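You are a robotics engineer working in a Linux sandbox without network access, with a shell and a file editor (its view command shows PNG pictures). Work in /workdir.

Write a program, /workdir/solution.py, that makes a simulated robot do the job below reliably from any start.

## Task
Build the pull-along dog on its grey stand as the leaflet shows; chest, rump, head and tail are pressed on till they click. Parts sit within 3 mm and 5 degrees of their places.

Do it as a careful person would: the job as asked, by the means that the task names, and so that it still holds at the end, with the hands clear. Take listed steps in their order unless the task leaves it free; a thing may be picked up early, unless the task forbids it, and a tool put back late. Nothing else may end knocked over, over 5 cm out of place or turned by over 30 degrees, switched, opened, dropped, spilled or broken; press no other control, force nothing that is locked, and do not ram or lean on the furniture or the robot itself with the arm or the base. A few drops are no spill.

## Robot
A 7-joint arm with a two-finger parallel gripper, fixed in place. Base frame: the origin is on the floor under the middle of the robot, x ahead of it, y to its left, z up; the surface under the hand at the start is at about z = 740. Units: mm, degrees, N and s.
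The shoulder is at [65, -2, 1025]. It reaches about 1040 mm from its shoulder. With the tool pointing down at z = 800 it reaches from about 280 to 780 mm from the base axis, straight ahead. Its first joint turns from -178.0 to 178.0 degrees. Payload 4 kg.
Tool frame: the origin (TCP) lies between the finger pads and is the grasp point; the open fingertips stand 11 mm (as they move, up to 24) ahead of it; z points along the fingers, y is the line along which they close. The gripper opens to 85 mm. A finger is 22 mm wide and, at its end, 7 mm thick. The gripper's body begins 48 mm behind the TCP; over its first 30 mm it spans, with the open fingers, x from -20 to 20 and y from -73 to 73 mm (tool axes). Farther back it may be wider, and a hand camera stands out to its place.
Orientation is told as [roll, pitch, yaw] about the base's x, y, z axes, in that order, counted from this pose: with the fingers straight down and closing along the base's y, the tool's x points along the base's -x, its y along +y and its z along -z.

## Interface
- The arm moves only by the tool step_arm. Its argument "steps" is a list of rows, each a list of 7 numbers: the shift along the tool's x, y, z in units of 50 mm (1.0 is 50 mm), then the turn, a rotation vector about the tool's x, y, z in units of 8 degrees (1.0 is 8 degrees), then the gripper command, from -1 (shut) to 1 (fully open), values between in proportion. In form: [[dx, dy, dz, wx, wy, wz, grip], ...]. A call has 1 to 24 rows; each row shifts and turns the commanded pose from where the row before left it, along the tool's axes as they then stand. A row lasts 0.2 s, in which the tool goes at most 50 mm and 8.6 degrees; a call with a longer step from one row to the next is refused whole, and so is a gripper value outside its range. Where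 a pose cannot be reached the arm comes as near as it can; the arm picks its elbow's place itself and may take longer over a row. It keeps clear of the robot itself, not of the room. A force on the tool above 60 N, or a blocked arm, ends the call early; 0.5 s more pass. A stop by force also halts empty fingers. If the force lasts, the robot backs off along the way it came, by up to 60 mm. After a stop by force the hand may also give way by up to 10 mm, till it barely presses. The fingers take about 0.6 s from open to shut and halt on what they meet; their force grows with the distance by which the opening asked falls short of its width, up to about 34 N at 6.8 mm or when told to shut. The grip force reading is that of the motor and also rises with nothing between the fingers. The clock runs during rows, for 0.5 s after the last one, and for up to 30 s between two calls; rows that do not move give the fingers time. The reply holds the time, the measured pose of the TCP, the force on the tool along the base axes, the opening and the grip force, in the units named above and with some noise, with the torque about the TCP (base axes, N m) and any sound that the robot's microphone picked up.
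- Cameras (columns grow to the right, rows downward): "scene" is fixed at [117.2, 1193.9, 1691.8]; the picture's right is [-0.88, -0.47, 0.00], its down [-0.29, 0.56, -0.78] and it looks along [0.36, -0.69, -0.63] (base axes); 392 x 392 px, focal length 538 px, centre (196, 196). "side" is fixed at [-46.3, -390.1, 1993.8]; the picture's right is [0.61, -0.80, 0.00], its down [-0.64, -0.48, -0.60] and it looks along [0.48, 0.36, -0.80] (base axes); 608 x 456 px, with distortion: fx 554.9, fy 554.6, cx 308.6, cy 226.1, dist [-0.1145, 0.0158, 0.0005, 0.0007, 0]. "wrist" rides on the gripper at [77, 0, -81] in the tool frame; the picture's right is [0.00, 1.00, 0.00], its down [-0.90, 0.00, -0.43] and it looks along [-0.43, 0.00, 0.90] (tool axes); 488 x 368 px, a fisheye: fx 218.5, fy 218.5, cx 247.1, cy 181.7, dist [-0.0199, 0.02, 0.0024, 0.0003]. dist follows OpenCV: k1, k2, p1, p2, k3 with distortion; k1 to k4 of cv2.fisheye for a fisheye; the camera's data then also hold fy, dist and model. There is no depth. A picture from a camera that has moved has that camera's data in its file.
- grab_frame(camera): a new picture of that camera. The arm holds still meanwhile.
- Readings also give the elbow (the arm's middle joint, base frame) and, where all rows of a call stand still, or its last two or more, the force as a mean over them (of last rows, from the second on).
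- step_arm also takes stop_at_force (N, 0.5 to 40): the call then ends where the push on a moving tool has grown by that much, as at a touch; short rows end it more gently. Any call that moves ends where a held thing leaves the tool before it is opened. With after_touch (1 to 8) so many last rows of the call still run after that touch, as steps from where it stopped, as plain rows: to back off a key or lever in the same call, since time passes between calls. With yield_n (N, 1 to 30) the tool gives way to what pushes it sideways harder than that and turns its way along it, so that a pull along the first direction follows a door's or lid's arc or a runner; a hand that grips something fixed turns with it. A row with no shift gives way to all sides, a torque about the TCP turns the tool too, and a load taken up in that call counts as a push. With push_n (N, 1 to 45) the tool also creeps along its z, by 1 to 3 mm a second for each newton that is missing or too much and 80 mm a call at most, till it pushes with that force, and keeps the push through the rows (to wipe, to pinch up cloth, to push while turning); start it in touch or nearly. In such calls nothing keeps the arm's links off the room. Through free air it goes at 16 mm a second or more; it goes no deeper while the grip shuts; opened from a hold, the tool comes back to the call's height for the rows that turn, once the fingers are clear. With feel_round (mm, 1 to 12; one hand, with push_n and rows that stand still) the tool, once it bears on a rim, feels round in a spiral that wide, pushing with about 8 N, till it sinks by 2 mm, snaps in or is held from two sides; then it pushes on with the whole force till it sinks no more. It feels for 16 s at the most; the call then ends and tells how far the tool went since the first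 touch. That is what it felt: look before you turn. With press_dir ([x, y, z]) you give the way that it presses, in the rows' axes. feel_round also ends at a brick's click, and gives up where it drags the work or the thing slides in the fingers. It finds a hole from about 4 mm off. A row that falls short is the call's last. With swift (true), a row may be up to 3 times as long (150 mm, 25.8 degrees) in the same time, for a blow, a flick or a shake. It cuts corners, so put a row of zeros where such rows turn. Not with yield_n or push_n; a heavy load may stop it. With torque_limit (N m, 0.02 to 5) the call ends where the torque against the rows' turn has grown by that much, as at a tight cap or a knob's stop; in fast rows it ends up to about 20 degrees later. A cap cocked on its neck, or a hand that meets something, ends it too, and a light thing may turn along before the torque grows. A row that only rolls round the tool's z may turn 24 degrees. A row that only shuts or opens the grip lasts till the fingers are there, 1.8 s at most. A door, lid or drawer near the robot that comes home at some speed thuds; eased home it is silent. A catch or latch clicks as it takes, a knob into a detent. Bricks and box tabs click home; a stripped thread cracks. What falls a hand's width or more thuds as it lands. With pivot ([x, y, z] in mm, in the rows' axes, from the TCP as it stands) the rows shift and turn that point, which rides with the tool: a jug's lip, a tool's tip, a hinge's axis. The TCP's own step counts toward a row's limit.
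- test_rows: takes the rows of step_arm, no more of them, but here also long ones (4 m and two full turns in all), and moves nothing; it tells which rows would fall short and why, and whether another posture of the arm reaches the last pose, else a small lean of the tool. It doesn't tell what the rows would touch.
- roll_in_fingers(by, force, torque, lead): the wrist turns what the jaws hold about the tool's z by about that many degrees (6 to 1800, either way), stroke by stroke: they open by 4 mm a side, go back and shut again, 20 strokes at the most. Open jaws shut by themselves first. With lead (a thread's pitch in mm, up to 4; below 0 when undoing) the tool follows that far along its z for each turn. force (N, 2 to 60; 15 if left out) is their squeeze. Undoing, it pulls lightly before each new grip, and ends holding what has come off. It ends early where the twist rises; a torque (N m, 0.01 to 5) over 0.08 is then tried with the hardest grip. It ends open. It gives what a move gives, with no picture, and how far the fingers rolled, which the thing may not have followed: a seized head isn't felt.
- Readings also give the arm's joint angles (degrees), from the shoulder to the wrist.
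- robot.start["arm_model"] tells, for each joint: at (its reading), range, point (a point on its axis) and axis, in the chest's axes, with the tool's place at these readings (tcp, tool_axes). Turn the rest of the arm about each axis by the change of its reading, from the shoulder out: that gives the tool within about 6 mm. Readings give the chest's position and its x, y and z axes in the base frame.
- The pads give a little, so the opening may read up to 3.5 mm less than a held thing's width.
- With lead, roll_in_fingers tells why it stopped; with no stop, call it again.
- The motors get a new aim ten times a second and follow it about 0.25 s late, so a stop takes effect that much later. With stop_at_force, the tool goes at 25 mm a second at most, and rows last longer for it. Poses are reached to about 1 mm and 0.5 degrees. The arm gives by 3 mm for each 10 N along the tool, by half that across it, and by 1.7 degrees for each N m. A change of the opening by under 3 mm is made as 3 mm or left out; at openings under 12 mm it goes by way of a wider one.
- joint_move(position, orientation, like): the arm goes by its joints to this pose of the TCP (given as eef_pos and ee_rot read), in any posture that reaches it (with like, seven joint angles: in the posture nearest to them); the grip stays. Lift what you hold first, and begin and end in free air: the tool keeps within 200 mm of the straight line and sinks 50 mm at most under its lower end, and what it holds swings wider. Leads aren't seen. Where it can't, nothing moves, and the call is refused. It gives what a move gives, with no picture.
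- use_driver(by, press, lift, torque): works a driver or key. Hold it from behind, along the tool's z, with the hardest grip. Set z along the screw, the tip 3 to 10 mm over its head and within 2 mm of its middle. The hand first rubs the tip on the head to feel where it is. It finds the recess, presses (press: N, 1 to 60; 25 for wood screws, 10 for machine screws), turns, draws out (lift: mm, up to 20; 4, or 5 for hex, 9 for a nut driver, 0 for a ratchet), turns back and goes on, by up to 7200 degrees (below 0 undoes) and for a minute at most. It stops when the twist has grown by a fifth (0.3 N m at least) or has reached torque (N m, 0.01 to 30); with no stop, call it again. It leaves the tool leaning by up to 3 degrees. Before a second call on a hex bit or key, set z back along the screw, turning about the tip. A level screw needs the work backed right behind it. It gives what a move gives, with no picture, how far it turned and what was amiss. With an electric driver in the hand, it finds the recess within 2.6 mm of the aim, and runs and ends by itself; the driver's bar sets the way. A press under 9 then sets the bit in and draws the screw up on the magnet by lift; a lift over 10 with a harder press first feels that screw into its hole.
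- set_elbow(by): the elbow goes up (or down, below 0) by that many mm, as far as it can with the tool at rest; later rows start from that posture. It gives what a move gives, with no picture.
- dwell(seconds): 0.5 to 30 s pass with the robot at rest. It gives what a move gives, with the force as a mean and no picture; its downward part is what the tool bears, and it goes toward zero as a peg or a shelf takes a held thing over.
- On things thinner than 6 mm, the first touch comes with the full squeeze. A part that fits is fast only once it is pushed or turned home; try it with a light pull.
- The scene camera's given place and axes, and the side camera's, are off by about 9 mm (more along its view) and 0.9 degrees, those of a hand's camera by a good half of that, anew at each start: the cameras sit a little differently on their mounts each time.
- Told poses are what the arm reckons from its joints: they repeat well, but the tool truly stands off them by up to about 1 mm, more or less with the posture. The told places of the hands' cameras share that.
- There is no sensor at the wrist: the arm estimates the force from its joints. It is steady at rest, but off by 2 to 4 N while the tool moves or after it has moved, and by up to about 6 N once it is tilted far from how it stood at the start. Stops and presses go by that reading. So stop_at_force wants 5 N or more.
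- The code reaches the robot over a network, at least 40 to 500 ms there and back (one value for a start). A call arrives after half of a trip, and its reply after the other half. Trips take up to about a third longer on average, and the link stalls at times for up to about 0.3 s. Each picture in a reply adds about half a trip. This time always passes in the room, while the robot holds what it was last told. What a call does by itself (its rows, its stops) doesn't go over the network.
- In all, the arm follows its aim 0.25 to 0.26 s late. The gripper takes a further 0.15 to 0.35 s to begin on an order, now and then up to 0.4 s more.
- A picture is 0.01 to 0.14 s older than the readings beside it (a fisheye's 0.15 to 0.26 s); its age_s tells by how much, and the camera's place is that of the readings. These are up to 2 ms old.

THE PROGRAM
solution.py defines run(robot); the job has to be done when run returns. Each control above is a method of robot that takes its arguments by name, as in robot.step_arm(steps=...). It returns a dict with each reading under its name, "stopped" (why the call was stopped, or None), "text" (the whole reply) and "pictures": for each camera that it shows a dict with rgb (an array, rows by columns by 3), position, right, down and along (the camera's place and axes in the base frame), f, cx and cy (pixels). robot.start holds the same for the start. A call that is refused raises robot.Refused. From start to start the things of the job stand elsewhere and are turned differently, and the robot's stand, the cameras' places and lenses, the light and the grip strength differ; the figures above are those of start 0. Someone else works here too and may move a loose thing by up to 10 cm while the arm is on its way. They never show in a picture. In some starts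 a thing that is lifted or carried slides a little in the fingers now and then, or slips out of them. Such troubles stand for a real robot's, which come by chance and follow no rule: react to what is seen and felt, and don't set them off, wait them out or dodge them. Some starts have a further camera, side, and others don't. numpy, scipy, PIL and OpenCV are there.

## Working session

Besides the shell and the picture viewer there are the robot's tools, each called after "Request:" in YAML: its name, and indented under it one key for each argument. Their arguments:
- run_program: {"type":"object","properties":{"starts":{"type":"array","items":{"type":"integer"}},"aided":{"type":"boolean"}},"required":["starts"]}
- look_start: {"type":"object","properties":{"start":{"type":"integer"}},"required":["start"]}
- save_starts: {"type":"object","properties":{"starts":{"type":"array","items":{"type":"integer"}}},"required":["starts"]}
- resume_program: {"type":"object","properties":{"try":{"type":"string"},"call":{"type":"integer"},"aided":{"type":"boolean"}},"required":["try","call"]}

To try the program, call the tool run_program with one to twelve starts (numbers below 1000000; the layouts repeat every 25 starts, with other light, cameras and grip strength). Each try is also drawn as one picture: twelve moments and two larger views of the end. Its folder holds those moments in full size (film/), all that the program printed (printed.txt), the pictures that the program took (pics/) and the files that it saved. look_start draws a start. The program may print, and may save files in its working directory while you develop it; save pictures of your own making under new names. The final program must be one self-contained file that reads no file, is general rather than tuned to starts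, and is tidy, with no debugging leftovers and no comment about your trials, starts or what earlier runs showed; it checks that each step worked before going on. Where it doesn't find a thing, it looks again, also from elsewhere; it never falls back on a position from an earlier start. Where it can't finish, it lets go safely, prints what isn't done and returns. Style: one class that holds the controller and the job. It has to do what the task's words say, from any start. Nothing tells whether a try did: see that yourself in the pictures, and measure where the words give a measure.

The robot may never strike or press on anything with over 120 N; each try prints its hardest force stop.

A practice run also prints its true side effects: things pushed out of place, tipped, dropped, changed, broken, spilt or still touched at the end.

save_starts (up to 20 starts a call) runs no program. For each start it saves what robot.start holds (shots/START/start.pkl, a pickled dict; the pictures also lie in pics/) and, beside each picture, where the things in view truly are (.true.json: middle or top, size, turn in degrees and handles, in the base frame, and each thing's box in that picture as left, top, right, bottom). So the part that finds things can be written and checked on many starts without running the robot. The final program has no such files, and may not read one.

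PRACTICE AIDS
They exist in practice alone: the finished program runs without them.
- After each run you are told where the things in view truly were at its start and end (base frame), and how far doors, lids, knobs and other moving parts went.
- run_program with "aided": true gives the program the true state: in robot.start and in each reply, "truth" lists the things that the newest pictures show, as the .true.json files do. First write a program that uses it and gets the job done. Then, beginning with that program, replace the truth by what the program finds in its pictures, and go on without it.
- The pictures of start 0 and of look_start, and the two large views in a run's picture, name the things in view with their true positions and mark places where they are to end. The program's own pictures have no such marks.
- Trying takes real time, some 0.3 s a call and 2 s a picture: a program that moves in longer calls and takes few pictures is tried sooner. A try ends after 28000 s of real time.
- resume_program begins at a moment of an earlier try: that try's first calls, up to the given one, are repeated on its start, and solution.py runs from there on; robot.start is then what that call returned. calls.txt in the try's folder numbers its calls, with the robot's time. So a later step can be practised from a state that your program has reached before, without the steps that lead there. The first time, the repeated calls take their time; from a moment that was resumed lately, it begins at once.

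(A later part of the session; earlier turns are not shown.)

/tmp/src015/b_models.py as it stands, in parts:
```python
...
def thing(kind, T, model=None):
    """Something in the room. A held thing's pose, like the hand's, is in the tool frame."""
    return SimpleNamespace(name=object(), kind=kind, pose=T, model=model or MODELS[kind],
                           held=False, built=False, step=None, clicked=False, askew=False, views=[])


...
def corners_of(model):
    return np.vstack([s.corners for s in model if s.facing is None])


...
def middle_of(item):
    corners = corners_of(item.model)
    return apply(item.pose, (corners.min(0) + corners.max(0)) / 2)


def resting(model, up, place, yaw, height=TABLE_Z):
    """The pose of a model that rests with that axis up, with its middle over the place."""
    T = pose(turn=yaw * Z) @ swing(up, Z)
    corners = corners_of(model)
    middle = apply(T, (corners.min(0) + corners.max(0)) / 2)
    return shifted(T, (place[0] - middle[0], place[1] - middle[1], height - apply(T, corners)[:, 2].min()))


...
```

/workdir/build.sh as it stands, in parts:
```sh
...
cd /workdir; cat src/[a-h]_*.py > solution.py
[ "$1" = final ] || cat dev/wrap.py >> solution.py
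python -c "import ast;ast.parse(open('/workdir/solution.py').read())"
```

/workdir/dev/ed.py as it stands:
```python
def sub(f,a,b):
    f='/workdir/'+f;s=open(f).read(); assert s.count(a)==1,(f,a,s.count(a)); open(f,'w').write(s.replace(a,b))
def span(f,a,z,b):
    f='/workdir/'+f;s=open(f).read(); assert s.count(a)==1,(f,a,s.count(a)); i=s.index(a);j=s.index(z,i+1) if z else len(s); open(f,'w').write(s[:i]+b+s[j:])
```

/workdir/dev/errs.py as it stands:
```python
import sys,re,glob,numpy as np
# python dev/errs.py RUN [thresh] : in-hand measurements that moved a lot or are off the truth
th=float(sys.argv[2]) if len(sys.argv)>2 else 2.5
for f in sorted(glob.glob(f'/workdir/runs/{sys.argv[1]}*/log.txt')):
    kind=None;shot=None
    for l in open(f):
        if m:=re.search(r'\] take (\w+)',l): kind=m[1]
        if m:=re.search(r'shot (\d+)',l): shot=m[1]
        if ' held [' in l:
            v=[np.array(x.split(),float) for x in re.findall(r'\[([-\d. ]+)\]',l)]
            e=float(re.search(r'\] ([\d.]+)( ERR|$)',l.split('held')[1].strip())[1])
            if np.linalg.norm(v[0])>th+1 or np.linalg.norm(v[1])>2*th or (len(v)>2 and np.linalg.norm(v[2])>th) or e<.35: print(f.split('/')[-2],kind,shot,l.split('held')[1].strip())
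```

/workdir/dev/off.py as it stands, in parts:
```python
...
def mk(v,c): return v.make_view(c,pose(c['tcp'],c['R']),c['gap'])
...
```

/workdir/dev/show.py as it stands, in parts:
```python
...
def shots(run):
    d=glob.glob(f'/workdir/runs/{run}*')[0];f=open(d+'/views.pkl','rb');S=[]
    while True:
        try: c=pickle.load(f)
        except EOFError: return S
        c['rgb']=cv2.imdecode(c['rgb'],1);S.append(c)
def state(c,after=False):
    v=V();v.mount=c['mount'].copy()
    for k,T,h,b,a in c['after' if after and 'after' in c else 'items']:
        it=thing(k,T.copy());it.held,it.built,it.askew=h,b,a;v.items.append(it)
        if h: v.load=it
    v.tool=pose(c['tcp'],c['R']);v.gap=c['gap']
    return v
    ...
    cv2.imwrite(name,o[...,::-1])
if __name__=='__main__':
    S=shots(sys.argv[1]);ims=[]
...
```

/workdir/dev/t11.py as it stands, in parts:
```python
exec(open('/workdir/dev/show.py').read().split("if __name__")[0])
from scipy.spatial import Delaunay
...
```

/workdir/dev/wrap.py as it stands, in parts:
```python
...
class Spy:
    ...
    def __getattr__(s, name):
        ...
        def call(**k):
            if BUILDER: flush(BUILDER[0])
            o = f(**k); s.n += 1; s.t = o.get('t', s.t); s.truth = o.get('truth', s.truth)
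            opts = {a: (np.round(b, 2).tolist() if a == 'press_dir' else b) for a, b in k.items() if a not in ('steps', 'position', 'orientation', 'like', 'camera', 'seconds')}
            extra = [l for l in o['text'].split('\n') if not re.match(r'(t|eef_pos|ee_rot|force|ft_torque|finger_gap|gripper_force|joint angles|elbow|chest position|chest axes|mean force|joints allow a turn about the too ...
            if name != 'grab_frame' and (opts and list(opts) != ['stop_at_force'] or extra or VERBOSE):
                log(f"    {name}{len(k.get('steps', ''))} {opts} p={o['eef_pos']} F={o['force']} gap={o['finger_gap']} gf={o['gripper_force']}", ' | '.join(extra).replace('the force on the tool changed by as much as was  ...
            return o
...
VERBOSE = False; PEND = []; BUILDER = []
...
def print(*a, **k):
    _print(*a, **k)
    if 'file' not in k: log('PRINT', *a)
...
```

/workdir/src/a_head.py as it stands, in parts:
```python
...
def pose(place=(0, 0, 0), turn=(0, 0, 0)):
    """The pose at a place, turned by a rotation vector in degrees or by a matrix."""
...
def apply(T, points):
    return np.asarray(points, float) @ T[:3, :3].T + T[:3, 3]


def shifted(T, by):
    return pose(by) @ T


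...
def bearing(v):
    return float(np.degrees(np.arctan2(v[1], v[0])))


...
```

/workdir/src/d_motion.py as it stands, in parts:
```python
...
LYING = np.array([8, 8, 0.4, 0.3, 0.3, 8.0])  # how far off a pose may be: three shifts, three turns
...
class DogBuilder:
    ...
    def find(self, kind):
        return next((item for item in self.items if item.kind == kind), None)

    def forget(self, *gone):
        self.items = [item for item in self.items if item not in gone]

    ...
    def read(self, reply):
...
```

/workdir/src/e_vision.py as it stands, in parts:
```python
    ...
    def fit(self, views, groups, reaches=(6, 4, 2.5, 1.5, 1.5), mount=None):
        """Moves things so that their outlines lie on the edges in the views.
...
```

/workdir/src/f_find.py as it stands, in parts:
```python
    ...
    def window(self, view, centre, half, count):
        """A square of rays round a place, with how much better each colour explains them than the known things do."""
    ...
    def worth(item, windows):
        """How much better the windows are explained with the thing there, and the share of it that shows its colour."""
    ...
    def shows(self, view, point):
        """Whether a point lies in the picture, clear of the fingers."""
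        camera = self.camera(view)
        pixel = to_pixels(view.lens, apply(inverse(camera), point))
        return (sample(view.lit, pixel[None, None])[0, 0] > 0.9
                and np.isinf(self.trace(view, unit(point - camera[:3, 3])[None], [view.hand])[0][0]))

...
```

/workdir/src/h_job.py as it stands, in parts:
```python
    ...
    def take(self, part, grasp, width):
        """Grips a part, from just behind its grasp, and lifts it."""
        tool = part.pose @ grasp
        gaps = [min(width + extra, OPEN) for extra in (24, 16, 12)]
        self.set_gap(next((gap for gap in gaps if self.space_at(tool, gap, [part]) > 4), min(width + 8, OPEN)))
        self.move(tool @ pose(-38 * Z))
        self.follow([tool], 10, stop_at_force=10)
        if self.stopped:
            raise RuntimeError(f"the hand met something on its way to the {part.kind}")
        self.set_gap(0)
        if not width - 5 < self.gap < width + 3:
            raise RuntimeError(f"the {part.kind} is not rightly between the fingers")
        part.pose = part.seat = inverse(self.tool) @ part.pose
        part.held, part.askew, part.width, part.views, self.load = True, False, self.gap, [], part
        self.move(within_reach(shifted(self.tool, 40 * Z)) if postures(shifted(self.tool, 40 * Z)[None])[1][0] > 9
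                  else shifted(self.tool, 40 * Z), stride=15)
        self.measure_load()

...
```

Request:
run_program:
  starts: [119,109,100,104,110,113]
  aided: true

```text
start 119: the program ran to its end; ended at 943 s after 491 calls; force stops 0; side effects: none; picture: runs/016_start119/film.png
truly, at the start (base frame, mm): toy chassis middle [454.0, -102.0, 755.0], turned 72.0 degrees; pair of toy wheels middle [701.0, -112.0, 762.0], turned -63.0 degrees; pair of toy wheels middle [718.0, 94.0, 762.0], turned -59.0 degrees; toy collar middle [636.0, 224.0, 745.0], turned 47.0 degrees; toy ear middle [626.0, -506.0, 746.0], turned -71.0 degrees; toy ear middle [584.0, -263.0, 768.0], turned -82.0 degrees; toy dog chest middle [525.0, -473.0, 760.0], turned 173.0 degrees; spotted toy rump middle [480.0, -330.0, 762.0], turned -39.0 degrees; toy dog head middle [728.0, -260.0, 761.0], turned -36.0 degrees; toy tail middle [759.0, -506.0, 811.0], turned -93.0 degrees
truly, at the end (base frame, mm): toy chassis middle [600.0, -197.0, 785.0], turned -90.0 degrees; pair of toy wheels middle [601.0, -145.0, 782.0], turned -90.0 degrees; pair of toy wheels middle [601.0, -265.0, 782.0], turned -90.0 degrees; toy collar middle [600.0, -138.0, 837.0], turned -40.0 degrees; toy ear middle [585.0, -142.0, 870.0], turned -88.0 degrees; toy ear middle [615.0, -141.0, 870.0], turned 89.0 degrees; toy dog chest middle [600.0, -158.0, 823.0], turned -90.0 degrees; spotted toy rump middle [601.0, -254.0, 810.0], turned -90.0 degrees; toy dog head middle [600.0, -117.0, 863.0], turned -90.0 degrees; toy tail middle [601.0, -272.0, 853.0], turned -27.0 degrees
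Setback: a move was stopped: stopped in row 5: the held thing left the tool; the commanded pose is now the measured one
The dog is built.

start 109: the program ran to its end; ended at 1140 s after 638 calls; force stops 0; side effects: none; picture: runs/016_start109/film.png
truly, at the start (base frame, mm): toy chassis middle [521.0, 280.0, 755.0], turned 75.0 degrees; pair of toy wheels middle [656.0, 199.0, 762.0], turned -96.0 degrees; pair of toy wheels middle [649.0, 421.0, 762.0], turned -98.0 degrees; toy collar middle [518.0, 545.0, 745.0], turned 156.0 degrees; toy ear middle [751.0, -184.0, 746.0], turned -101.0 degrees; toy ear middle [700.0, -178.0, 746.0], turned -117.0 degrees; toy dog chest middle [500.0, -48.0, 760.0], turned -83.0 degrees; spotted toy rump middle [405.0, -251.0, 762.0], turned 72.0 degrees; toy dog head middle [509.0, 103.0, 761.0], turned 131.0 degrees; toy tail middle [610.0, -367.0, 811.0], turned -116.0 degrees; peg block middle [632.0, -322.0, 765.0], turned -116.0 degrees
truly, at the end (base frame, mm): toy chassis middle [600.0, 104.0, 785.0], turned -90.0 degrees; pair of toy wheels middle [601.0, 35.0, 782.0], turned -90.0 degrees; pair of toy wheels middle [601.0, 155.0, 782.0], turned -90.0 degrees; toy collar middle [601.0, 162.0, 837.0], turned 73.0 degrees; toy ear middle [616.0, 159.0, 870.0], turned 90.0 degrees; toy ear middle [585.0, 160.0, 870.0], turned -91.0 degrees; toy dog chest middle [601.0, 143.0, 823.0], turned -90.0 degrees; spotted toy rump middle [600.0, 47.0, 810.0], turned -90.0 degrees; toy dog head middle [601.0, 184.0, 863.0], turned -90.0 degrees; toy tail middle [600.0, 29.0, 853.0], turned 118.0 degrees; pull-along dog leaflet middle [861.0, 117.0, 873.0], turned -88.0 degrees
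Setback: a move was stopped: stopped in row 19: the held thing left the tool; the commanded pose is now the measured one
The dog is built.

start 100: the program ran to its end; ended at 1333 s after 666 calls; force stops 0; side effects: none; picture: runs/016_start100/film.png
truly, at the start (base frame, mm): toy chassis middle [478.0, 386.0, 755.0], turned -175.0 degrees; pair of toy wheels middle [653.0, 371.0, 762.0], turned -91.0 degrees; pair of toy wheels middle [559.0, 518.0, 762.0], turned -81.0 degrees; toy collar middle [809.0, 605.0, 745.0], turned 159.0 degrees; toy ear middle [497.0, 95.0, 746.0], turned -30.0 degrees; toy ear middle [674.0, -7.0, 746.0], turned -39.0 degrees; toy dog chest middle [683.0, 278.0, 760.0], turned 13.0 degrees; spotted toy rump middle [531.0, -125.0, 762.0], turned -64.0 degrees; toy dog head middle [777.0, -83.0, 761.0], turned -108.0 degrees; toy tail middle [647.0, -266.0, 811.0], turned -98.0 degrees
truly, at the end (base frame, mm): toy chassis middle [600.0, 204.0, 785.0], turned -89.0 degrees; pair of toy wheels middle [599.0, 255.0, 782.0], turned -89.0 degrees; pair of toy wheels middle [603.0, 135.0, 782.0], turned -89.0 degrees; toy collar middle [598.0, 263.0, 837.0], turned 70.0 degrees; toy ear middle [584.0, 259.0, 871.0], turned -90.0 degrees; toy ear middle [615.0, 260.0, 870.0], turned 91.0 degrees; toy dog chest middle [599.0, 243.0, 823.0], turned -89.0 degrees; spotted toy rump middle [601.0, 147.0, 810.0], turned -89.0 degrees; toy dog head middle [599.0, 284.0, 863.0], turned -89.0 degrees; toy tail middle [601.0, 129.0, 853.0], turned -87.0 degrees
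Setback: a move was stopped: stopped in row 3: the held thing left the tool; the commanded pose is now the measured one
Setback: a move was stopped: stopped in row 6: the held thing left the tool; the commanded pose is now the measured one
Setback: a move was stopped: stopped in row 4: the held thing left the tool; the commanded pose is now the measured one
The dog is built.

start 104: the program ran to its end; ended at 1004 s after 547 calls; force stops 0; side effects: none; picture: runs/016_start104/film.png
truly, at the start (base frame, mm): toy chassis middle [670.0, 524.0, 755.0], turned 29.0 degrees; pair of toy wheels middle [640.0, 279.0, 762.0], turned -91.0 degrees; pair of toy wheels middle [613.0, 389.0, 762.0], turned -57.0 degrees; toy collar middle [661.0, 184.0, 745.0], turned 58.0 degrees; toy ear middle [698.0, 21.0, 746.0], turned -55.0 degrees; toy ear middle [754.0, -24.0, 746.0], turned -57.0 degrees; toy dog chest middle [447.0, 119.0, 760.0], turned -118.0 degrees; spotted toy rump middle [454.0, -279.0, 762.0], turned -167.0 degrees; toy dog head middle [883.0, -162.0, 761.0], turned 141.0 degrees; toy tail middle [594.0, -195.0, 811.0], turned -122.0 degrees
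truly, at the end (base frame, mm): toy chassis middle [600.0, 103.0, 785.0], turned -90.0 degrees; pair of toy wheels middle [601.0, 155.0, 782.0], turned -90.0 degrees; pair of toy wheels middle [600.0, 35.0, 782.0], turned -90.0 degrees; toy collar middle [601.0, 162.0, 837.0], turned 28.0 degrees; toy ear middle [698.0, 21.0, 746.0], turned -55.0 degrees; toy ear middle [754.0, -24.0, 746.0], turned -57.0 degrees; toy dog chest middle [600.0, 142.0, 823.0], turned -90.0 degrees; spotted toy rump middle [600.0, 46.0, 810.0], turned -91.0 degrees; toy dog head middle [884.0, -161.0, 761.0], turned 142.0 degrees; toy tail middle [594.0, -195.0, 811.0], turned -122.0 degrees; peg block middle [621.0, -153.0, 765.0], turned -122.0 degrees
Setback: a move was stopped: stopped in row 4: the held thing left the tool; the commanded pose is now the measured one
Setback: a move was stopped: stopped in row 3: the held thing left the tool; the commanded pose is now the measured one
Setback: the head is not rightly between the fingers
Setback: the head is not rightly between the fingers
Setback: the head is not rightly between the fingers
Setback: the head is not rightly between the fingers
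Setback: the head is not rightly between the fingers
Setback: the head is not rightly between the fingers
Setback: the head is not rightly between the fingers
Not done: head, ear, ear, tail.

start 110: the program ran to its end; ended at 703 s after 403 calls; force stops 0; side effects: none; picture: runs/016_start110/film.png
truly, at the start (base frame, mm): toy chassis middle [517.0, 514.0, 755.0], turned 74.0 degrees; pair of toy wheels middle [676.0, 342.0, 762.0], turned -93.0 degrees; pair of toy wheels middle [754.0, 437.0, 762.0], turned -100.0 degrees; toy collar middle [436.0, 323.0, 745.0], turned -83.0 degrees; toy ear middle [554.0, -119.0, 746.0], turned 1.0 degrees; toy ear middle [699.0, -110.0, 746.0], turned 102.0 degrees; toy dog chest middle [588.0, -278.0, 760.0], turned -2.0 degrees; spotted toy rump middle [723.0, 42.0, 762.0], turned 2.0 degrees; toy dog head middle [775.0, 131.0, 761.0], turned 135.0 degrees; toy tail middle [838.0, -268.0, 811.0], turned -73.0 degrees
truly, at the end (base frame, mm): toy chassis middle [650.0, 154.0, 785.0], turned -90.0 degrees; pair of toy wheels middle [651.0, 205.0, 782.0], turned -90.0 degrees; pair of toy wheels middle [651.0, 85.0, 782.0], turned -90.0 degrees; toy collar middle [652.0, 213.0, 837.0], turned -157.0 degrees; toy ear middle [666.0, 209.0, 870.0], turned 91.0 degrees; toy ear middle [635.0, 209.0, 870.0], turned -89.0 degrees; toy dog chest middle [651.0, 193.0, 823.0], turned -90.0 degrees; spotted toy rump middle [650.0, 97.0, 810.0], turned -90.0 degrees; toy dog head middle [651.0, 234.0, 863.0], turned -89.0 degrees; toy tail middle [650.0, 79.0, 853.0], turned -119.0 degrees
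The dog is built.

start 113: the program ran to its end; ended at 676 s after 411 calls; force stops 0; side effects: none; picture: runs/016_start113/film.png
truly, at the start (base frame, mm): toy chassis middle [401.0, 219.0, 755.0], turned 173.0 degrees; pair of toy wheels middle [599.0, 318.0, 762.0], turned -114.0 degrees; pair of toy wheels middle [556.0, 436.0, 762.0], turned -60.0 degrees; toy collar middle [415.0, 289.0, 745.0], turned 7.0 degrees; toy ear middle [506.0, -286.0, 746.0], turned 136.0 degrees; toy ear middle [475.0, -126.0, 746.0], turned -113.0 degrees; toy dog chest middle [498.0, 91.0, 760.0], turned 121.0 degrees; spotted toy rump middle [377.0, -227.0, 762.0], turned -179.0 degrees; toy dog head middle [651.0, -14.0, 761.0], turned -59.0 degrees; toy tail middle [793.0, -249.0, 811.0], turned -84.0 degrees
truly, at the end (base frame, mm): toy chassis middle [600.0, 154.0, 785.0], turned -90.0 degrees; pair of toy wheels middle [602.0, 205.0, 782.0], turned -91.0 degrees; pair of toy wheels middle [600.0, 86.0, 782.0], turned -90.0 degrees; toy collar middle [601.0, 213.0, 837.0], turned 14.0 degrees; toy ear middle [616.0, 210.0, 870.0], turned 90.0 degrees; toy ear middle [586.0, 209.0, 870.0], turned -90.0 degrees; toy dog chest middle [601.0, 193.0, 823.0], turned -91.0 degrees; spotted toy rump middle [600.0, 97.0, 810.0], turned -91.0 degrees; toy dog head middle [601.0, 234.0, 863.0], turned -90.0 degrees; toy tail middle [600.0, 79.0, 853.0], turned 62.0 degrees; pull-along dog leaflet middle [866.0, 164.0, 873.0], turned -104.0 degrees
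The dog is built.
```

```bash
cd /workdir; cp -r src /tmp/src016; grep -v "shot" runs/016_start104/log.txt | grep -B7 -m2 "not rightly" | cut -c1-200;  for r in 016_start119 016_start109 016_start100 016_start104; do echo $r; grep -v "shot\|reidentify" runs/$r/log.txt | grep -B4 "PRINT.*left the tool" | grep -v PRINT | cut -c1-150; done
```

```text
[347 602s]    proud [0.4 0.  1. ]
[347 602s]    proud [0.4 0.  1. ]
[352 608s]    seat [ 0.8 -0.   1.7] [-0.5 -2.5  0.1] 0.88
[352 608s] mount_part
[352 608s]   plan head@[ 883.5 -163.4  760.2] e=0.79 a=0.84 w57 tip[ 2  2 30] tilt 30>30 final=False 
[357 622s]   reidentify [v] head@[ 883.8 -162.2  760.5] e=0.90 a=0.96 -> head@[ 883.8 -162.2  760.5] e=0.90 a=0.96 0.6s
[357 622s] take head@[ 883.8 -162.2  760.5] e=0.90 a=0.96 T[-5 -6 47] 56.71
[361 629s] PRINT Setback: the head is not rightly between the fingers
[361 629s] recover
[365 635s] mount_part
[365 635s] check_dog
[380 660s]    seat [0.9 0.5 1.2] [-1.3 -2.6  1. ] 0.88
[380 660s]   plan head@[ 883.8 -162.2  760.5] e=0.90 a=0.96 w57 tip[ 2  2 30] tilt 30>30 final=False 
[387 679s]   reidentify [v v] head@[ 883.9 -162.2  760.7] e=0.85 a=0.93 -> head@[ 883.9 -162.2  760.7] e=0.85 a=0.93 0.8s
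[387 679s] take head@[ 883.9 -162.2  760.7] e=0.85 a=0.93 T[-5 -6 47] 56.71
[391 687s] PRINT Setback: the head is not rightly between the fingers
016_start119
[82 182s] take chassis@[486.2 -35.4 754.5] e=0.90 a=0.96 T[29  0 25] 40.00
[89 194s]    held [ 0.4  0.5 -0.5] [0.1 0.2 0.2] 0.92 ERR [0.6 0.1 0.3] tilt 0
[89 194s] insert 0 T[0 0 0]
[90 196s]     step_arm22 {} p=[491.8, -63.1, 820.2] F=[-0.3, 1.7, 0.0] gap=0.0 gf=23.5 stopped in row 5: the held thing left the tool; the commanded p
016_start109
[228 393s] take rump@[ 405.2 -253.   761.6] e=0.76 a=0.94 T[ 0  0 43] 40.20
[235 403s]    held [-0.3 -0.   0.9] [-0.3  0.  -0.1] 0.81 ERR [-2.1  0.2  1.8] tilt 0
[235 403s] insert 4 T[0 0 0]
[236 408s]     step_arm22 {} p=[490.6, -184.4, 840.0] F=[0.6, -0.4, -0.5] gap=27.3 gf=2.0 stopped in row 19: the held thing left the tool; the command
016_start100
[63 132s]    held [-0.   0.2  0.2] [ 0.1  0.2 -0.1] 0.82 ERR [-0.8  0.3  1.4] tilt 90
[67 141s]   plan chassis@[479.1 385.3 755.4] e=0.87 a=0.90 w40 tip[-29   0   3] tilt 0>0 final=True 
[72 159s] take chassis@[480.  385.3 755. ] e=0.92 a=0.95 T[-29   0  25] 40.00
[77 169s]     step_arm3 {} p=[442.2, 382.7, 804.7] F=[0.8, -0.3, -0.1] gap=29.6 gf=0.2 stopped in row 3: the held thing left the tool; the commanded p
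--
[283 578s] take collar@[810.1 604.7 744.8] e=0.94 a=0.84 T[-14  -8  22] 38.00
[290 589s]    held [-0.3  0.3 -0. ] [-0.  -0.2 -0.1] 0.63 ERR [0.2 1.1 0.3] tilt 0
[290 589s] put_down T[479 402 740] T[479 402 740]
[292 597s]     step_arm6 {} p=[463.6, 400.6, 818.3] F=[0.6, 0.3, 0.2] gap=23.5 gf=2.3 stopped in row 6: the held thing left the tool; the commanded po
--
[406 831s] take ear@[497.   93.9 746. ] e=0.96 a=0.95 T[ 0 22 12] 20.40
[413 842s]    held [-0.1 -0.1 -0.6] [-0.2  0.9  0.5] 0.87 ERR [ 0.9 -0.5 -1.6] tilt 62
[413 842s] put_down T[ 486 -193  748] T[ 486 -193  748]
[415 849s]     step_arm22 {} p=[525.2, -23.8, 828.5] F=[0.2, 1.0, 2.2] gap=0.0 gf=19.9 stopped in row 4: the held thing left the tool; the commanded p
016_start104
[164 288s] take chest@[481.  360.5 773.9] e=0.76 a=0.94 T[ 8  0 43] 40.00
[171 298s]    held [-0.   0.7  1. ] [ 0.2 -0.  -0.1] 0.64 ERR [-1.9  0.6  2.2] tilt 0
[171 298s] insert 3 T[0 0 0]
[172 299s]     step_arm22 {} p=[496.0, 349.8, 838.7] F=[-0.1, 1.2, 0.6] gap=28.1 gf=1.8 stopped in row 4: the held thing left the tool; the commanded 
--
[214 358s]   review gone new chest@[493.7 371.3 774.9] e=0.71 a=0.82 missing []
[214 358s]   plan chest@[493.7 371.3 774.9] e=0.71 a=0.82 w40 tip[ 8  0 20] tilt 0>0 final=True 
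[220 377s] take chest@[493.6 370.8 773.8] e=0.66 a=0.83 T[ 8  0 43] 40.00
[225 386s]     step_arm3 {} p=[501.8, 367.0, 820.4] F=[0.4, 0.4, -0.5] gap=29.0 gf=0.0 stopped in row 3: the held thing left the tool; the commanded p
```

```bash
cd /workdir; ls runs/016_start104 runs/016_start104/film | head -30; sed -n 358,364p runs/016_start104/calls.txt | cut -c1-300; grep -n "shot" runs/016_start104/log.txt | awk -F'[][ ]+' '$2>=352 && $2<=392' | head -20
```

```text
runs/016_start104:
calls.txt
film
film.png
log.txt
pics
printed.txt
solution.py
views.pkl

runs/016_start104/film:
00_0s.png
01_34s.png
02_91s.png
03_116s.png
04_165s.png
05_234s.png
06_327s.png
07_462s.png
08_642s.png
09_751s.png
10_883s.png
11_1004s.png
358 624.5 s step_arm
359 625.5 s step_arm
360 627.6 s step_arm
361 629.2 s step_arm
362 630.8 s dwell
363 632.2 s step_arm
364 633.5 s step_arm
195:[352 608s]    shot 65 q [ 28  42  22  72 -16  70  -5]
199:[357 622s]    shot 66 q [-13  60   9  56 -32  42  47]
206:[371 644s]    shot 67 q [28 41  8 72 10 71 74]
207:[375 652s]    shot 68 q [ 14  61  19  31 -16 105   5]
208:[380 660s]    shot 69 q [ 14  43  34  73 -37  79 -57]
211:[387 679s]    shot 70 q [ -13   60    9   56  -33   41 -132]
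```

```bash
cd /workdir; cat > solution.py <<'E'
def run(robot):
    print(robot.start['finger_gap'], robot.start['gripper_force'], robot.start['eef_pos'])
    r=robot.step_arm(steps=[[0,0,0,0,0,0,-1]]*3); print(r['finger_gap'], r['gripper_force'])
    robot.grab_frame(camera='wrist')
    r=robot.step_arm(steps=[[0,0,-0.3,0,0,0,-1]]*3); print(r['finger_gap'], r['gripper_force'])
    robot.grab_frame(camera='wrist')
E
```

```text
(no output)
```

Request:
resume_program:
  try: "016_start104"
  call: 361

```text
start 104: the program ran to its end; ended at 632 s after 4 calls; force stops 0; side effects: pup head is still touched; picture: runs/017_start104/film.png
truly, at the start (base frame, mm): toy chassis middle [670.0, 524.0, 755.0], turned 29.0 degrees; pair of toy wheels middle [640.0, 279.0, 762.0], turned -91.0 degrees; pair of toy wheels middle [613.0, 389.0, 762.0], turned -57.0 degrees; toy collar middle [661.0, 184.0, 745.0], turned 58.0 degrees; toy ear middle [698.0, 21.0, 746.0], turned -55.0 degrees; toy ear middle [754.0, -24.0, 746.0], turned -57.0 degrees; toy dog chest middle [447.0, 119.0, 760.0], turned -118.0 degrees; spotted toy rump middle [454.0, -279.0, 762.0], turned -167.0 degrees; toy dog head middle [883.0, -162.0, 761.0], turned 141.0 degrees; toy tail middle [594.0, -195.0, 811.0], turned -122.0 degrees
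truly, at the end (base frame, mm): toy chassis middle [600.0, 103.0, 785.0], turned -90.0 degrees; pair of toy wheels middle [601.0, 155.0, 782.0], turned -90.0 degrees; pair of toy wheels middle [600.0, 35.0, 782.0], turned -90.0 degrees; toy collar middle [601.0, 162.0, 837.0], turned 28.0 degrees; toy ear middle [698.0, 21.0, 746.0], turned -55.0 degrees; toy ear middle [754.0, -24.0, 746.0], turned -57.0 degrees; toy dog chest middle [600.0, 142.0, 823.0], turned -90.0 degrees; spotted toy rump middle [600.0, 46.0, 810.0], turned -91.0 degrees; toy dog head middle [860.0, -166.0, 799.0], turned 141.0 degrees; toy tail middle [594.0, -195.0, 811.0], turned -122.0 degrees; peg block middle [621.0, -153.0, 765.0], turned -122.0 degrees; pull-along dog leaflet middle [912.0, 154.0, 873.0], turned -93.0 degrees
60.7 29.7 [860.8, -150.3, 786.3]
60.7 30.1
60.7 29.4
```

```bash
cd /workdir; python - <<'E'
exec(open('/workdir/dev/ed.py').read())
sub('src/h_job.py','if not width - 5 < self.gap < width + 3:','if abs(self.gap - width) > 5:')
sub('dev/wrap.py',"list(opts) != ['stop_at_force'] or extra or VERBOSE)","list(opts) != ['stop_at_force'] or extra or VERBOSE or sys._getframe(2).f_code.co_name == 'set_gap' and k['steps'][0][6] == -1)")
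E
./build.sh; python dev/errs.py 016 3 | cut -c5-; grep -h "review gone" runs/016*/log.txt | cut -c1-170
```

```text
start100 wheels 31 [2.6 0.3 3.7] [-1.1 -1.8 -0.3] 0.62 ERR [ 1.2 -0.5 -1.7] tilt 90
start104 chest 43 [-5.1 -0.1 -0.4] [-0.1 -1.8 -0. ] 0.06 ERR [ -2.6   0.1 -39.3] tilt 0
start109 rump 52 [-2.7  0.   0.5] [-0.1 -4.8  0.3] 0.11 ERR [37.7 -1.8 -9.3] tilt 91
start109 rump 60 [-0.7 -0.5 -0.1] [ 0.1 -1.1  0.3] 0.54 ERR [-2.9  0.5  1.7] tilt 90
start109 rump 64 [-0.7 -1.3 -0.4] [-0.3 -0.6 -0.3] 0.71 ERR [-2.1  0.1  2.2] tilt 90
start109 collar 72 [-0.8 -0.3 -1.2] [ 0.1 -8.9 -0. ] 0.7 ERR [ 0.4  0.1 -0.4] tilt 13
start110 collar 46 [-0.3 -0.  -0.8] [ 0.1 -7.4  0. ] 0.9 ERR [0.5 0.4 0.5] tilt 10
start119 ear 65 [-1.3  0.8 -0.5] [-3.   0.7  6. ] 0.82 ERR [ 0.  -1.3  0.8] tilt 64
[25 46s]   review gone new stand@[600.2 192.7 760.7] e=0.86 a=0.82 leaflet@[890.5 245.  872.6] e=0.85 a=0.90 rump@[ 529.7 -126.4  761.2] e=0.76 a=0.87 missing []
[105 212s]   review gone new chassis@[477.9 383.1 755.6] e=0.88 a=0.90 missing []
[343 700s]   review gone new collar@[472.6 411.  745. ] e=0.93 a=0.77 missing []
[460 928s]   review gone new ear@[555.2  27.9 751.7] e=0.84 a=0.69 missing []
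[25 40s]   review gone new stand@[602.6  94.1 759. ] e=0.83 a=0.86 leaflet@[917.7 151.4 872.4] e=0.67 a=0.92 chest@[449.3 118.5 759.3] e=0.65 a=0.84 missing []
[214 358s]   review gone new chest@[493.7 371.3 774.9] e=0.71 a=0.82 missing []
[23 30s]   review gone new stand@[599.3  92.  760.9] e=0.69 a=0.84 leaflet@[860.8 114.5 872.4] e=0.69 a=0.92 chest@[498.8 -49.  760.3] e=0.64 a=0.86 missing []
[276 471s]   review gone new rump@[ 477.9 -156.   759.5] e=0.60 a=0.76 missing []
[305 526s]   review gone ear@[ 700.7 -179.   745.8] e=0.75 a=0.78 ear@[ 751.8 -185.9  745.4] e=0.70 a=0.78 new rump@[ 477.6 -297.7  762. ] e=0.59 a=0.93 missing ['ear']
[334 588s]   review gone new ear@[ 699.8 -172.8  761.7] e=0.69 a=0.85 missing ['ear']
[362 641s]   review gone new ear@[ 766.3 -189.5  745.7] e=0.89 a=0.89 missing []
[27 44s]   review gone new stand@[650.4 138.6 759.5] e=0.75 a=0.86 leaflet@[939.  139.2 872.6] e=0.59 a=0.94 chest@[ 585.5 -283.   759.7] e=0.66 a=0.87 missing []
[25 39s]   review gone new stand@[598.6 146.7 761. ] e=0.59 a=0.85 leaflet@[864.6 164.6 872.7] e=0.65 a=0.90 chest@[496.3  93.  760.9] e=0.67 a=0.84 missing []
[21 33s]   review gone new stand@[ 600.4 -208.3  759.8] e=0.65 a=0.77 leaflet@[ 933.8 -267.5  872.4] e=0.83 a=0.94 rump@[ 479.  -333.2  761.4] e=0.70 a=0.89 missing []
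[118 246s]   review gone new chassis@[487.2 -44.  754.7] e=0.87 a=0.91 missing []
```

```bash
cd /workdir; sed -n '/shot 51 /,/shot 78 /p' runs/016_start109/log.txt | cut -c1-170 | grep -v "shot" | head -70; echo; sed -n '/shot 44 /,/shot 48 /p' runs/016_start110/log.txt | cut -c1-170| grep -v "shot"
```

```text
[289 495s]    held [-0.2 -0.1 -1.3] [-0.  -0.2 -0.2] 0.57 ERR [-1.9 -1.1  1. ] tilt 90
[289 495s] put_down T[ 471 -308  787] T[ 471 -308  787]
[291 502s]    off [-10.6   2.    3.6] [-0.5 -1.2 -0.8] [ 30.3  66.1  59.5 136.5 -14.4 -28.1 -63.5]
[294 504s]    held [-2.7  0.   0.5] [-0.1 -4.8  0.3] 0.11 ERR [37.7 -1.8 -9.3] tilt 91
[295 506s]     step_arm11 {'stop_at_force': 6} p=[448.4, -304.1, 829.4] F=[-0.4, -2.8, -2.4] gap=44.1 gf=32.6 stopped in row 4: TOUCH
[298 510s]   plan rump@[ 450.5 -315.5  787. ] e=0.60 a=0.85 w40 tip[-4  0 21] tilt 60>30 final=True 
[305 526s]   reidentify [v] rump@[ 455.8 -316.3  787.5] e=0.60 a=0.85 -> None 0.6s
[305 526s]   review gone ear@[ 700.7 -179.   745.8] e=0.75 a=0.78 ear@[ 751.8 -185.9  745.4] e=0.70 a=0.78 new rump@[ 477.6 -297.7  762. ] e=0.59 a=0.93 missing ['ear']
[305 526s]   plan rump@[ 477.6 -297.7  762. ] e=0.59 a=0.93 w40 tip[-4  0 35] tilt 30>60 final=False 
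[311 540s]   reidentify [v] rump@[ 477.2 -297.1  762. ] e=0.59 a=0.93 -> rump@[ 429.3 -256.1  762. ] e=0.36 a=0.72 0.4s
[311 540s] inspect rump@[ 429.3 -256.1  762. ] e=0.36 a=0.72
[326 567s]   reidentify [v v v] rump@[ 428.5 -254.5  759.6] e=0.37 a=0.75 -> rump@[ 427.6 -253.4  759.6] e=0.62 a=0.84 5.5s
[326 567s]   plan rump@[ 427.6 -253.4  759.6] e=0.62 a=0.84 w44 tip[-4  7 22] tilt 30>60 final=False 
[334 588s]   reidentify [v v v v] rump@[ 427.7 -253.7  759.7] e=0.59 a=0.85 -> rump@[ 427.7 -253.7  759.7] e=0.59 a=0.85 1.3s
[334 588s]   review gone new ear@[ 699.8 -172.8  761.7] e=0.69 a=0.85 missing ['ear']
[334 588s]   plan rump@[ 427.7 -253.7  759.7] e=0.59 a=0.85 w44 tip[-4  7 22] tilt 30>60 final=False 
[339 596s]   reidentify [5] rump@[ 428.4 -254.7  759.8] e=0.63 a=0.87 -> rump@[ 428.4 -254.7  759.8] e=0.63 a=0.87 1.5s
[339 596s] take rump@[ 428.4 -254.7  759.8] e=0.63 a=0.87 T[  7 -12  22] 44.00
[346 608s]    held [-0.7 -0.5 -0.1] [ 0.1 -1.1  0.3] 0.54 ERR [-2.9  0.5  1.7] tilt 90
[346 608s] put_down T[ 487 -227  787] T[ 487 -227  787]
[350 615s]    held [ 0.9  0.9 -0.3] [ 0.3 -0.1  0.5] 0.68 ERR [-1.3  0.8  1.5] tilt 90
[354 623s]   plan rump@[ 483.3 -205.1  787. ] e=0.63 a=0.87 w40 tip[-4  0 21] tilt 60>30 final=True 
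[362 641s]   reidentify [v] rump@[ 483.8 -207.1  787.5] e=0.86 a=0.91 -> rump@[ 483.8 -207.1  787.5] e=0.86 a=0.91 0.5s
[362 641s]   review gone new ear@[ 766.3 -189.5  745.7] e=0.89 a=0.89 missing []
[362 641s]   plan rump@[ 483.8 -207.1  787.5] e=0.86 a=0.91 w40 tip[-4  0 21] tilt 60>30 final=True 
[367 648s]   reidentify [v v] rump@[ 483.6 -207.1  787.6] e=0.85 a=0.93 -> rump@[ 483.6 -207.1  787.6] e=0.85 a=0.93 0.8s
[367 648s] take rump@[ 483.6 -207.1  787.6] e=0.85 a=0.93 T[ 7  0 41] 40.20
[374 658s]    held [-0.7 -1.3 -0.4] [-0.3 -0.6 -0.3] 0.71 ERR [-2.1  0.1  2.2] tilt 90
[374 658s] insert 4 T[0 0 0]
[379 670s]    held [2.4 0.6 0.6] [-0.   1.7  0.3] 0.81 ERR [-1.1  0.3  2.2] tilt 1
[382 672s]    held [ 0.2 -0.2  0.2] [-0.1  0.  -0. ] 0.8 ERR [-0.8  0.2  2. ] tilt 1
[383 675s]     step_arm9 {'stop_at_force': 7} p=[600.4, 55.2, 837.7] F=[0.5, -1.7, -1.2] gap=40.2 gf=32.7 stopped in row 8: TOUCH
[383 675s]    proud [-0.2 -0.   8.5]
[384 677s]     step_arm5 {'push_n': 10, 'press_dir': [-0.48, 0.01, 0.88], 'feel_round': 4} p=[600.7, 56.0, 826.6] F=[-0.7, -0.4, 1.7] gap=40.2 gf=33.1 the tool went since
[386 678s]    held [ 0.2 -0.1  0. ] [ 0.   0.4 -0.2] 0.8 ERR [-0.9  0.4  1.8] tilt 0
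[387 681s]     step_arm5 {'push_n': 20, 'press_dir': [-0.49, 0.0, 0.87]} p=[600.8, 56.0, 826.4] F=[-5.8, -0.6, 18.5] gap=40.2 gf=32.7 
[390 686s] mount_part
[390 686s]   plan collar@[518.4 544.3 745. ] e=0.75 a=0.76 w38 tip[0 0 2] tilt 0>0 final=True 
[396 702s]   reidentify [v] collar@[517.7 544.3 744.9] e=0.94 a=0.86 -> collar@[517.7 544.3 744.9] e=0.94 a=0.86 0.2s
[396 702s] take collar@[517.7 544.3 744.9] e=0.94 a=0.86 T[ 0  0 24] 38.00
[403 711s]    held [-0.4 -0.5 -0.3] [ 0.1  1.1 -0. ] 0.65 ERR [-0.7 -0.3  0.2] tilt 0
[403 711s] insert 5 T[0 0 0]
[408 721s]    held [0.8 0.6 0.6] [-0.1 -0.2  0. ] 0.67 ERR [-0.5  0.1  0.4] tilt 1
[411 723s]    held [ 0.2  0.2 -0.2] [-0.   0.2  0. ] 0.72 ERR [-0.9  0.4  0.6] tilt 1
[412 726s]     step_arm15 {'stop_at_force': 7} p=[599.4, 163.2, 880.3] F=[-1.0, 0.3, 2.8] gap=37.4 gf=32.5 stopped in row 7: TOUCH
[412 726s]    proud [ 0.5  0.3 23.3]
[413 729s]     step_arm5 {'push_n': 10, 'press_dir': [0.02, 0.01, 1.0], 'feel_round': 4} p=[599.0, 163.4, 870.8] F=[0.6, 0.4, 1.1] gap=37.1 gf=31.3 the tool went since th
[415 730s]    held [-0.8 -0.3 -1.2] [ 0.1 -8.9 -0. ] 0.7 ERR [ 0.4  0.1 -0.4] tilt 13
[415 730s]    proud [-0.4  0.8 15. ]
[416 732s]     step_arm5 {'push_n': 12, 'press_dir': [0.01, 0.01, 1.0]} p=[600.3, 163.7, 869.6] F=[-1.9, -2.1, 11.1] gap=37.1 gf=31.4 
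[416 732s]    proud [ 1.   1.  13.8]
[416 732s]    proud [ 1.   1.  13.8]
[419 734s]    held [-0.7  0.2  0.1] [-0.  -2.7 -0. ] 0.61 ERR [-0.7  0.5 -0. ] tilt 13
[422 737s]    held [ 0.1 -0.1  0.2] [0.1 2.9 0. ] 0.68 ERR [-0.6 -0.1 -0.2] tilt 2
[425 740s]    held [ 0.2  0.3 -0.2] [-0.1 -2.6 -0. ] 0.66 ERR [0.3 0.6 0.2] tilt 4
[428 742s]    held [ 0.1 -0.3 -0.1] [0. 3. 0.] 0.65 ERR [-0.1  0.1 -0.5] tilt 2
[430 748s]     step_arm15 {'stop_at_force': 7} p=[597.1, 162.4, 856.7] F=[-1.9, -1.4, 2.1] gap=37.1 gf=31.2 stopped in row 15: TOUCH
[430 748s]    proud [-0.  -0.3  1.2]
[432 749s]    held [ 0.3 -0.1  0.5] [-0.1  1.5  0. ] 0.73 ERR [-0.   0.1 -0.2] tilt 4
[432 749s]    proud [ 0.5 -0.1  0.7]
[432 749s]    proud [ 0.5 -0.1  0.7]

[244 424s]    held [-0.1  0.6  0. ] [-0.1 -0.8  0. ] 0.7 ERR [-0.7  1.   1.2] tilt 1
[247 427s]    held [ 0.  -0.3 -0.2] [ 0.   0.2 -0. ] 0.8 ERR [-1.   0.7  0.3] tilt 1
[248 430s]     step_arm15 {'stop_at_force': 7} p=[651.3, 212.6, 875.1] F=[-2.9, 0.5, 1.8] gap=37.6 gf=27.5 stopped in row 10: TOUCH
[248 430s]    proud [ 0.2  0.2 16.5]
[250 431s]    held [-0.3 -0.  -0.8] [ 0.1 -7.4  0. ] 0.9 ERR [0.5 0.4 0.5] tilt 10
[250 431s]    proud [ 0.  -0.  17.3]
[251 433s]     step_arm5 {'push_n': 12, 'press_dir': [0.01, -0.0, 1.0]} p=[651.1, 212.6, 864.1] F=[-0.8, 0.3, 0.8] gap=37.6 gf=27.8 
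[251 433s]    proud [-0.2 -0.   6.3]
[251 433s]    proud [-0.2 -0.   6.3]
[254 436s]    held [-0.4  0.2  0.3] [-0.1  2.1 -0. ] 0.76 ERR [-0.   0.6  0.3] tilt 7
```

```bash
cd /workdir; sed -n '/shot 49 /,/shot 52 /p' runs/016_start109/log.txt | cut -c1-170; python dev/show.py 016_start109 50 51 52^ 53^ 54^ 60
```

```text
[276 471s]    shot 49 q [-43  36  16  60  -9  84 -80]
[276 471s]   review gone new rump@[ 477.9 -156.   759.5] e=0.60 a=0.76 missing []
[276 471s]   plan rump@[ 477.9 -156.   759.5] e=0.60 a=0.76 w44 tip[-4 -7 22] tilt 30>60 final=False 
[282 485s]    shot 50 q [-75  42 -52 133 -65 -12 -66]
[282 485s]   reidentify [v] rump@[ 481.3 -155.3  758.8] e=0.60 a=0.85 -> rump@[ 481.3 -155.3  758.8] e=0.60 a=0.85 0.5s
[282 485s] take rump@[ 481.3 -155.3  758.8] e=0.60 a=0.85 T[ 7 12 22] 44.00
[289 495s]    shot 51 q [-70  45 -51 130 -66 -14 -68]
[289 495s]    held [-0.2 -0.1 -1.3] [-0.  -0.2 -0.2] 0.57 ERR [-1.9 -1.1  1. ] tilt 90
[289 495s] put_down T[ 471 -308  787] T[ 471 -308  787]
[291 502s]    off [-10.6   2.    3.6] [-0.5 -1.2 -0.8] [ 30.3  66.1  59.5 136.5 -14.4 -28.1 -63.5]
[294 504s]    shot 52 q [ 30  67  58 136 -15 -28 -64]
```

View /workdir/dev/m.png

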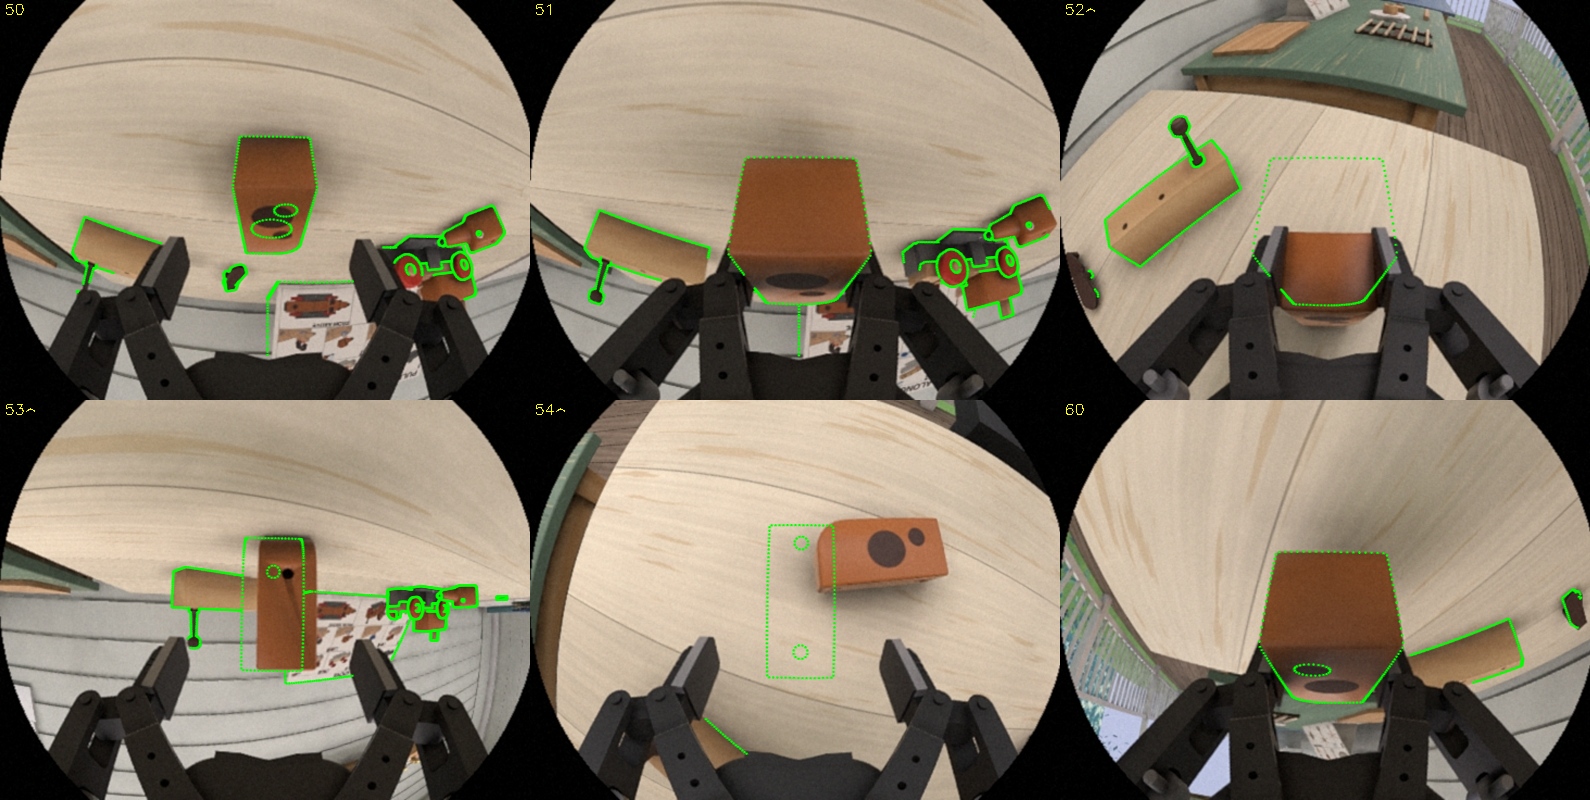

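```bash
cd /workdir; cat > dev/t12.py <<'E'
exec(open('/workdir/dev/show.py').read().split("if __name__")[0])
S=shots('016_start109')
for ks in ((45,46,47,48,49),(50,),(53,),(54,),(55,56,57),(59,)):
    v=state(S[ks[-1]],True);r=v.find('rump');
    if r is None: continue
    T=[t for t in S[ks[-1]]['truth'] if 'rump' in t['name']]
    if r.held: r.pose=S[ks[-1]]['items'][[i[0] for i in S[ks[-1]]['items']].index('rump')][1];r.held=False
    views=[mk(v,S[k]) for k in ks];v.forget(r);views=[w for w in views if v.shows(w,middle_of(r))]
    print(ks,len(views),middle_of(r),r.pose[2,:3],bearing(r.pose[:3,0]),T and (T[0]['centre'],T[0]['yaw'],T[0]['tilt']))
    W=[v.window(w,middle_of(r),70,90) for w in views]
    for turn in (0*X,180*X,180*Y,180*Z,90*X,-90*X):
        t=thing('rump',r.pose@pose((0,0,22),turn)@pose((0,0,-22)));t.pose=resting(t.model,t.pose[2,:3],middle_of(t),0) if 0 else t.pose
        t.pose=shifted(t.pose,(740-apply(t.pose,corners_of(t.model))[:,2].min())*Z)
        e=v.fit(views,[([t],LYING)],(8,4,2.5,1.5))[0];g,a=v.worth(t,W);print('   ',turn,round(e,2),round(g),round(a,2),round(g*(2+e)))
E
python dev/t12.py; for k in chassis wheels chest rump collar head ear tail; do echo -n "$k: "; cat runs/016*/log.txt | awk -v k=$k '/\] take /{cur=$4} / held \[/{ if (index(cur,k)==1) {n=split($0,a,"ERR"); m=split(a[1],b," "); print b[m]}}' | sort -n | awk '{a[NR]=$1} END{print a[1],a[2],a[3],a[int(NR/4)],a[int(NR/2)],NR}'; done
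```

```text
(45, 46, 47, 48, 49) 3 [ 477.86 -155.96  759.55] [0. 1. 0.] -171.3350239822533 ([478.0, -155.0, 760.0], 8.0, 90)
    [0. 0. 0.] 0.6 7881 0.76 20526
    [180.   0.   0.] 0.49 7607 0.76 18950
    [  0. 180.   0.] 0.48 7527 0.73 18669
    [  0.   0. 180.] 0.49 7495 0.73 18692
    [90.  0.  0.] 0.46 7702 0.77 18931
    [-90.  -0.  -0.] 0.48 7737 0.78 19215
(50,) 1 [ 481.32 -155.27  758.83] [0. 1. 0.] -171.85811168815562 ([478.0, -155.0, 760.0], 8.0, 90)
    [0. 0. 0.] 0.6 15364 0.85 39907
    [180.   0.   0.] 0.54 15328 0.86 38921
    [  0. 180.   0.] 0.47 14356 0.84 35496
    [  0.   0. 180.] 0.44 14023 0.83 34266
    [90.  0.  0.] 0.5 13330 0.77 33352
    [-90.  -0.  -0.] 0.49 14494 0.86 36053
(53,) 1 [ 477.64 -297.66  762.04] [-0. -0. -1.] 16.482003067146316 ([448.0, -305.0, 787.0], 20.0, 90)
    [0. 0. 0.] 0.59 6012 0.94 15587
    [180.   0.   0.] 0.42 5469 0.83 13230
    [  0. 180.   0.] 0.5 5494 0.83 13710
    [  0.   0. 180.] 0.45 5484 0.83 13420
    [90.  0.  0.] 0.43 5385 0.81 13095
    [-90.  -0.  -0.] 0.55 5952 0.93 15174
(54,) 1 [ 429.29 -256.09  761.96] [-0.  0.  1.] 113.25475085098533 ([427.0, -252.0, 760.0], -67.0, 90)
    [0. 0. 0.] 0.36 12231 0.72 28896
    [180.   0.   0.] 0.34 12149 0.72 28481
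    [  0. 180.   0.] 0.34 11898 0.7 27807
    [  0.   0. 180.] 0.49 12942 0.78 32223
    [90.  0.  0.] 0.5 14030 0.79 35050
    [-90.  -0.  -0.] 0.75 15437 0.85 42434
(55, 56, 57) 3 [ 427.56 -253.37  759.56] [ 0.   -1.    0.04] 113.46745118697957 ([427.0, -252.0, 760.0], -67.0, 90)
    [0. 0. 0.] 0.62 55393 0.84 145157
    [180.   0.   0.] 0.43 51105 0.8 123979
    [  0. 180.   0.] 0.4 50779 0.79 121921
    [  0.   0. 180.] 0.44 50706 0.79 123953
    [90.  0.  0.] 0.28 46947 0.73 106882
    [-90.  -0.  -0.] 0.26 47027 0.73 106354
(59,) 1 [ 428.42 -254.67  759.79] [ 0.02 -1.    0.  ] 112.80934294255434 ([427.0, -252.0, 760.0], -67.0, 90)
    [0. 0. 0.] 0.83 16720 0.9 47249
    [180.   0.   0.] 0.54 15891 0.85 40410
    [  0. 180.   0.] 0.5 15279 0.86 38159
    [  0.   0. 180.] 0.52 15422 0.88 38877
    [90.  0.  0.] 0.49 14867 0.84 37084
    [-90.  -0.  -0.] 0.43 14454 0.82 35138
chassis: 0.82 0.86 0.86 0.88 0.89 25
wheels: 0.42 0.46 0.46 0.51 0.56 53
chest: 0.06 0.55 0.6 0.71 0.74 44
rump: 0.11 0.54 0.57 0.66 0.76 31
collar: 0.61 0.61 0.63 0.67 0.72 33
head: 0.74 0.74 0.74 0.76 0.81 20
ear: 0.52 0.53 0.54 0.68 0.77 59
tail: 0.41 0.55 0.62 0.7 0.72 38
```

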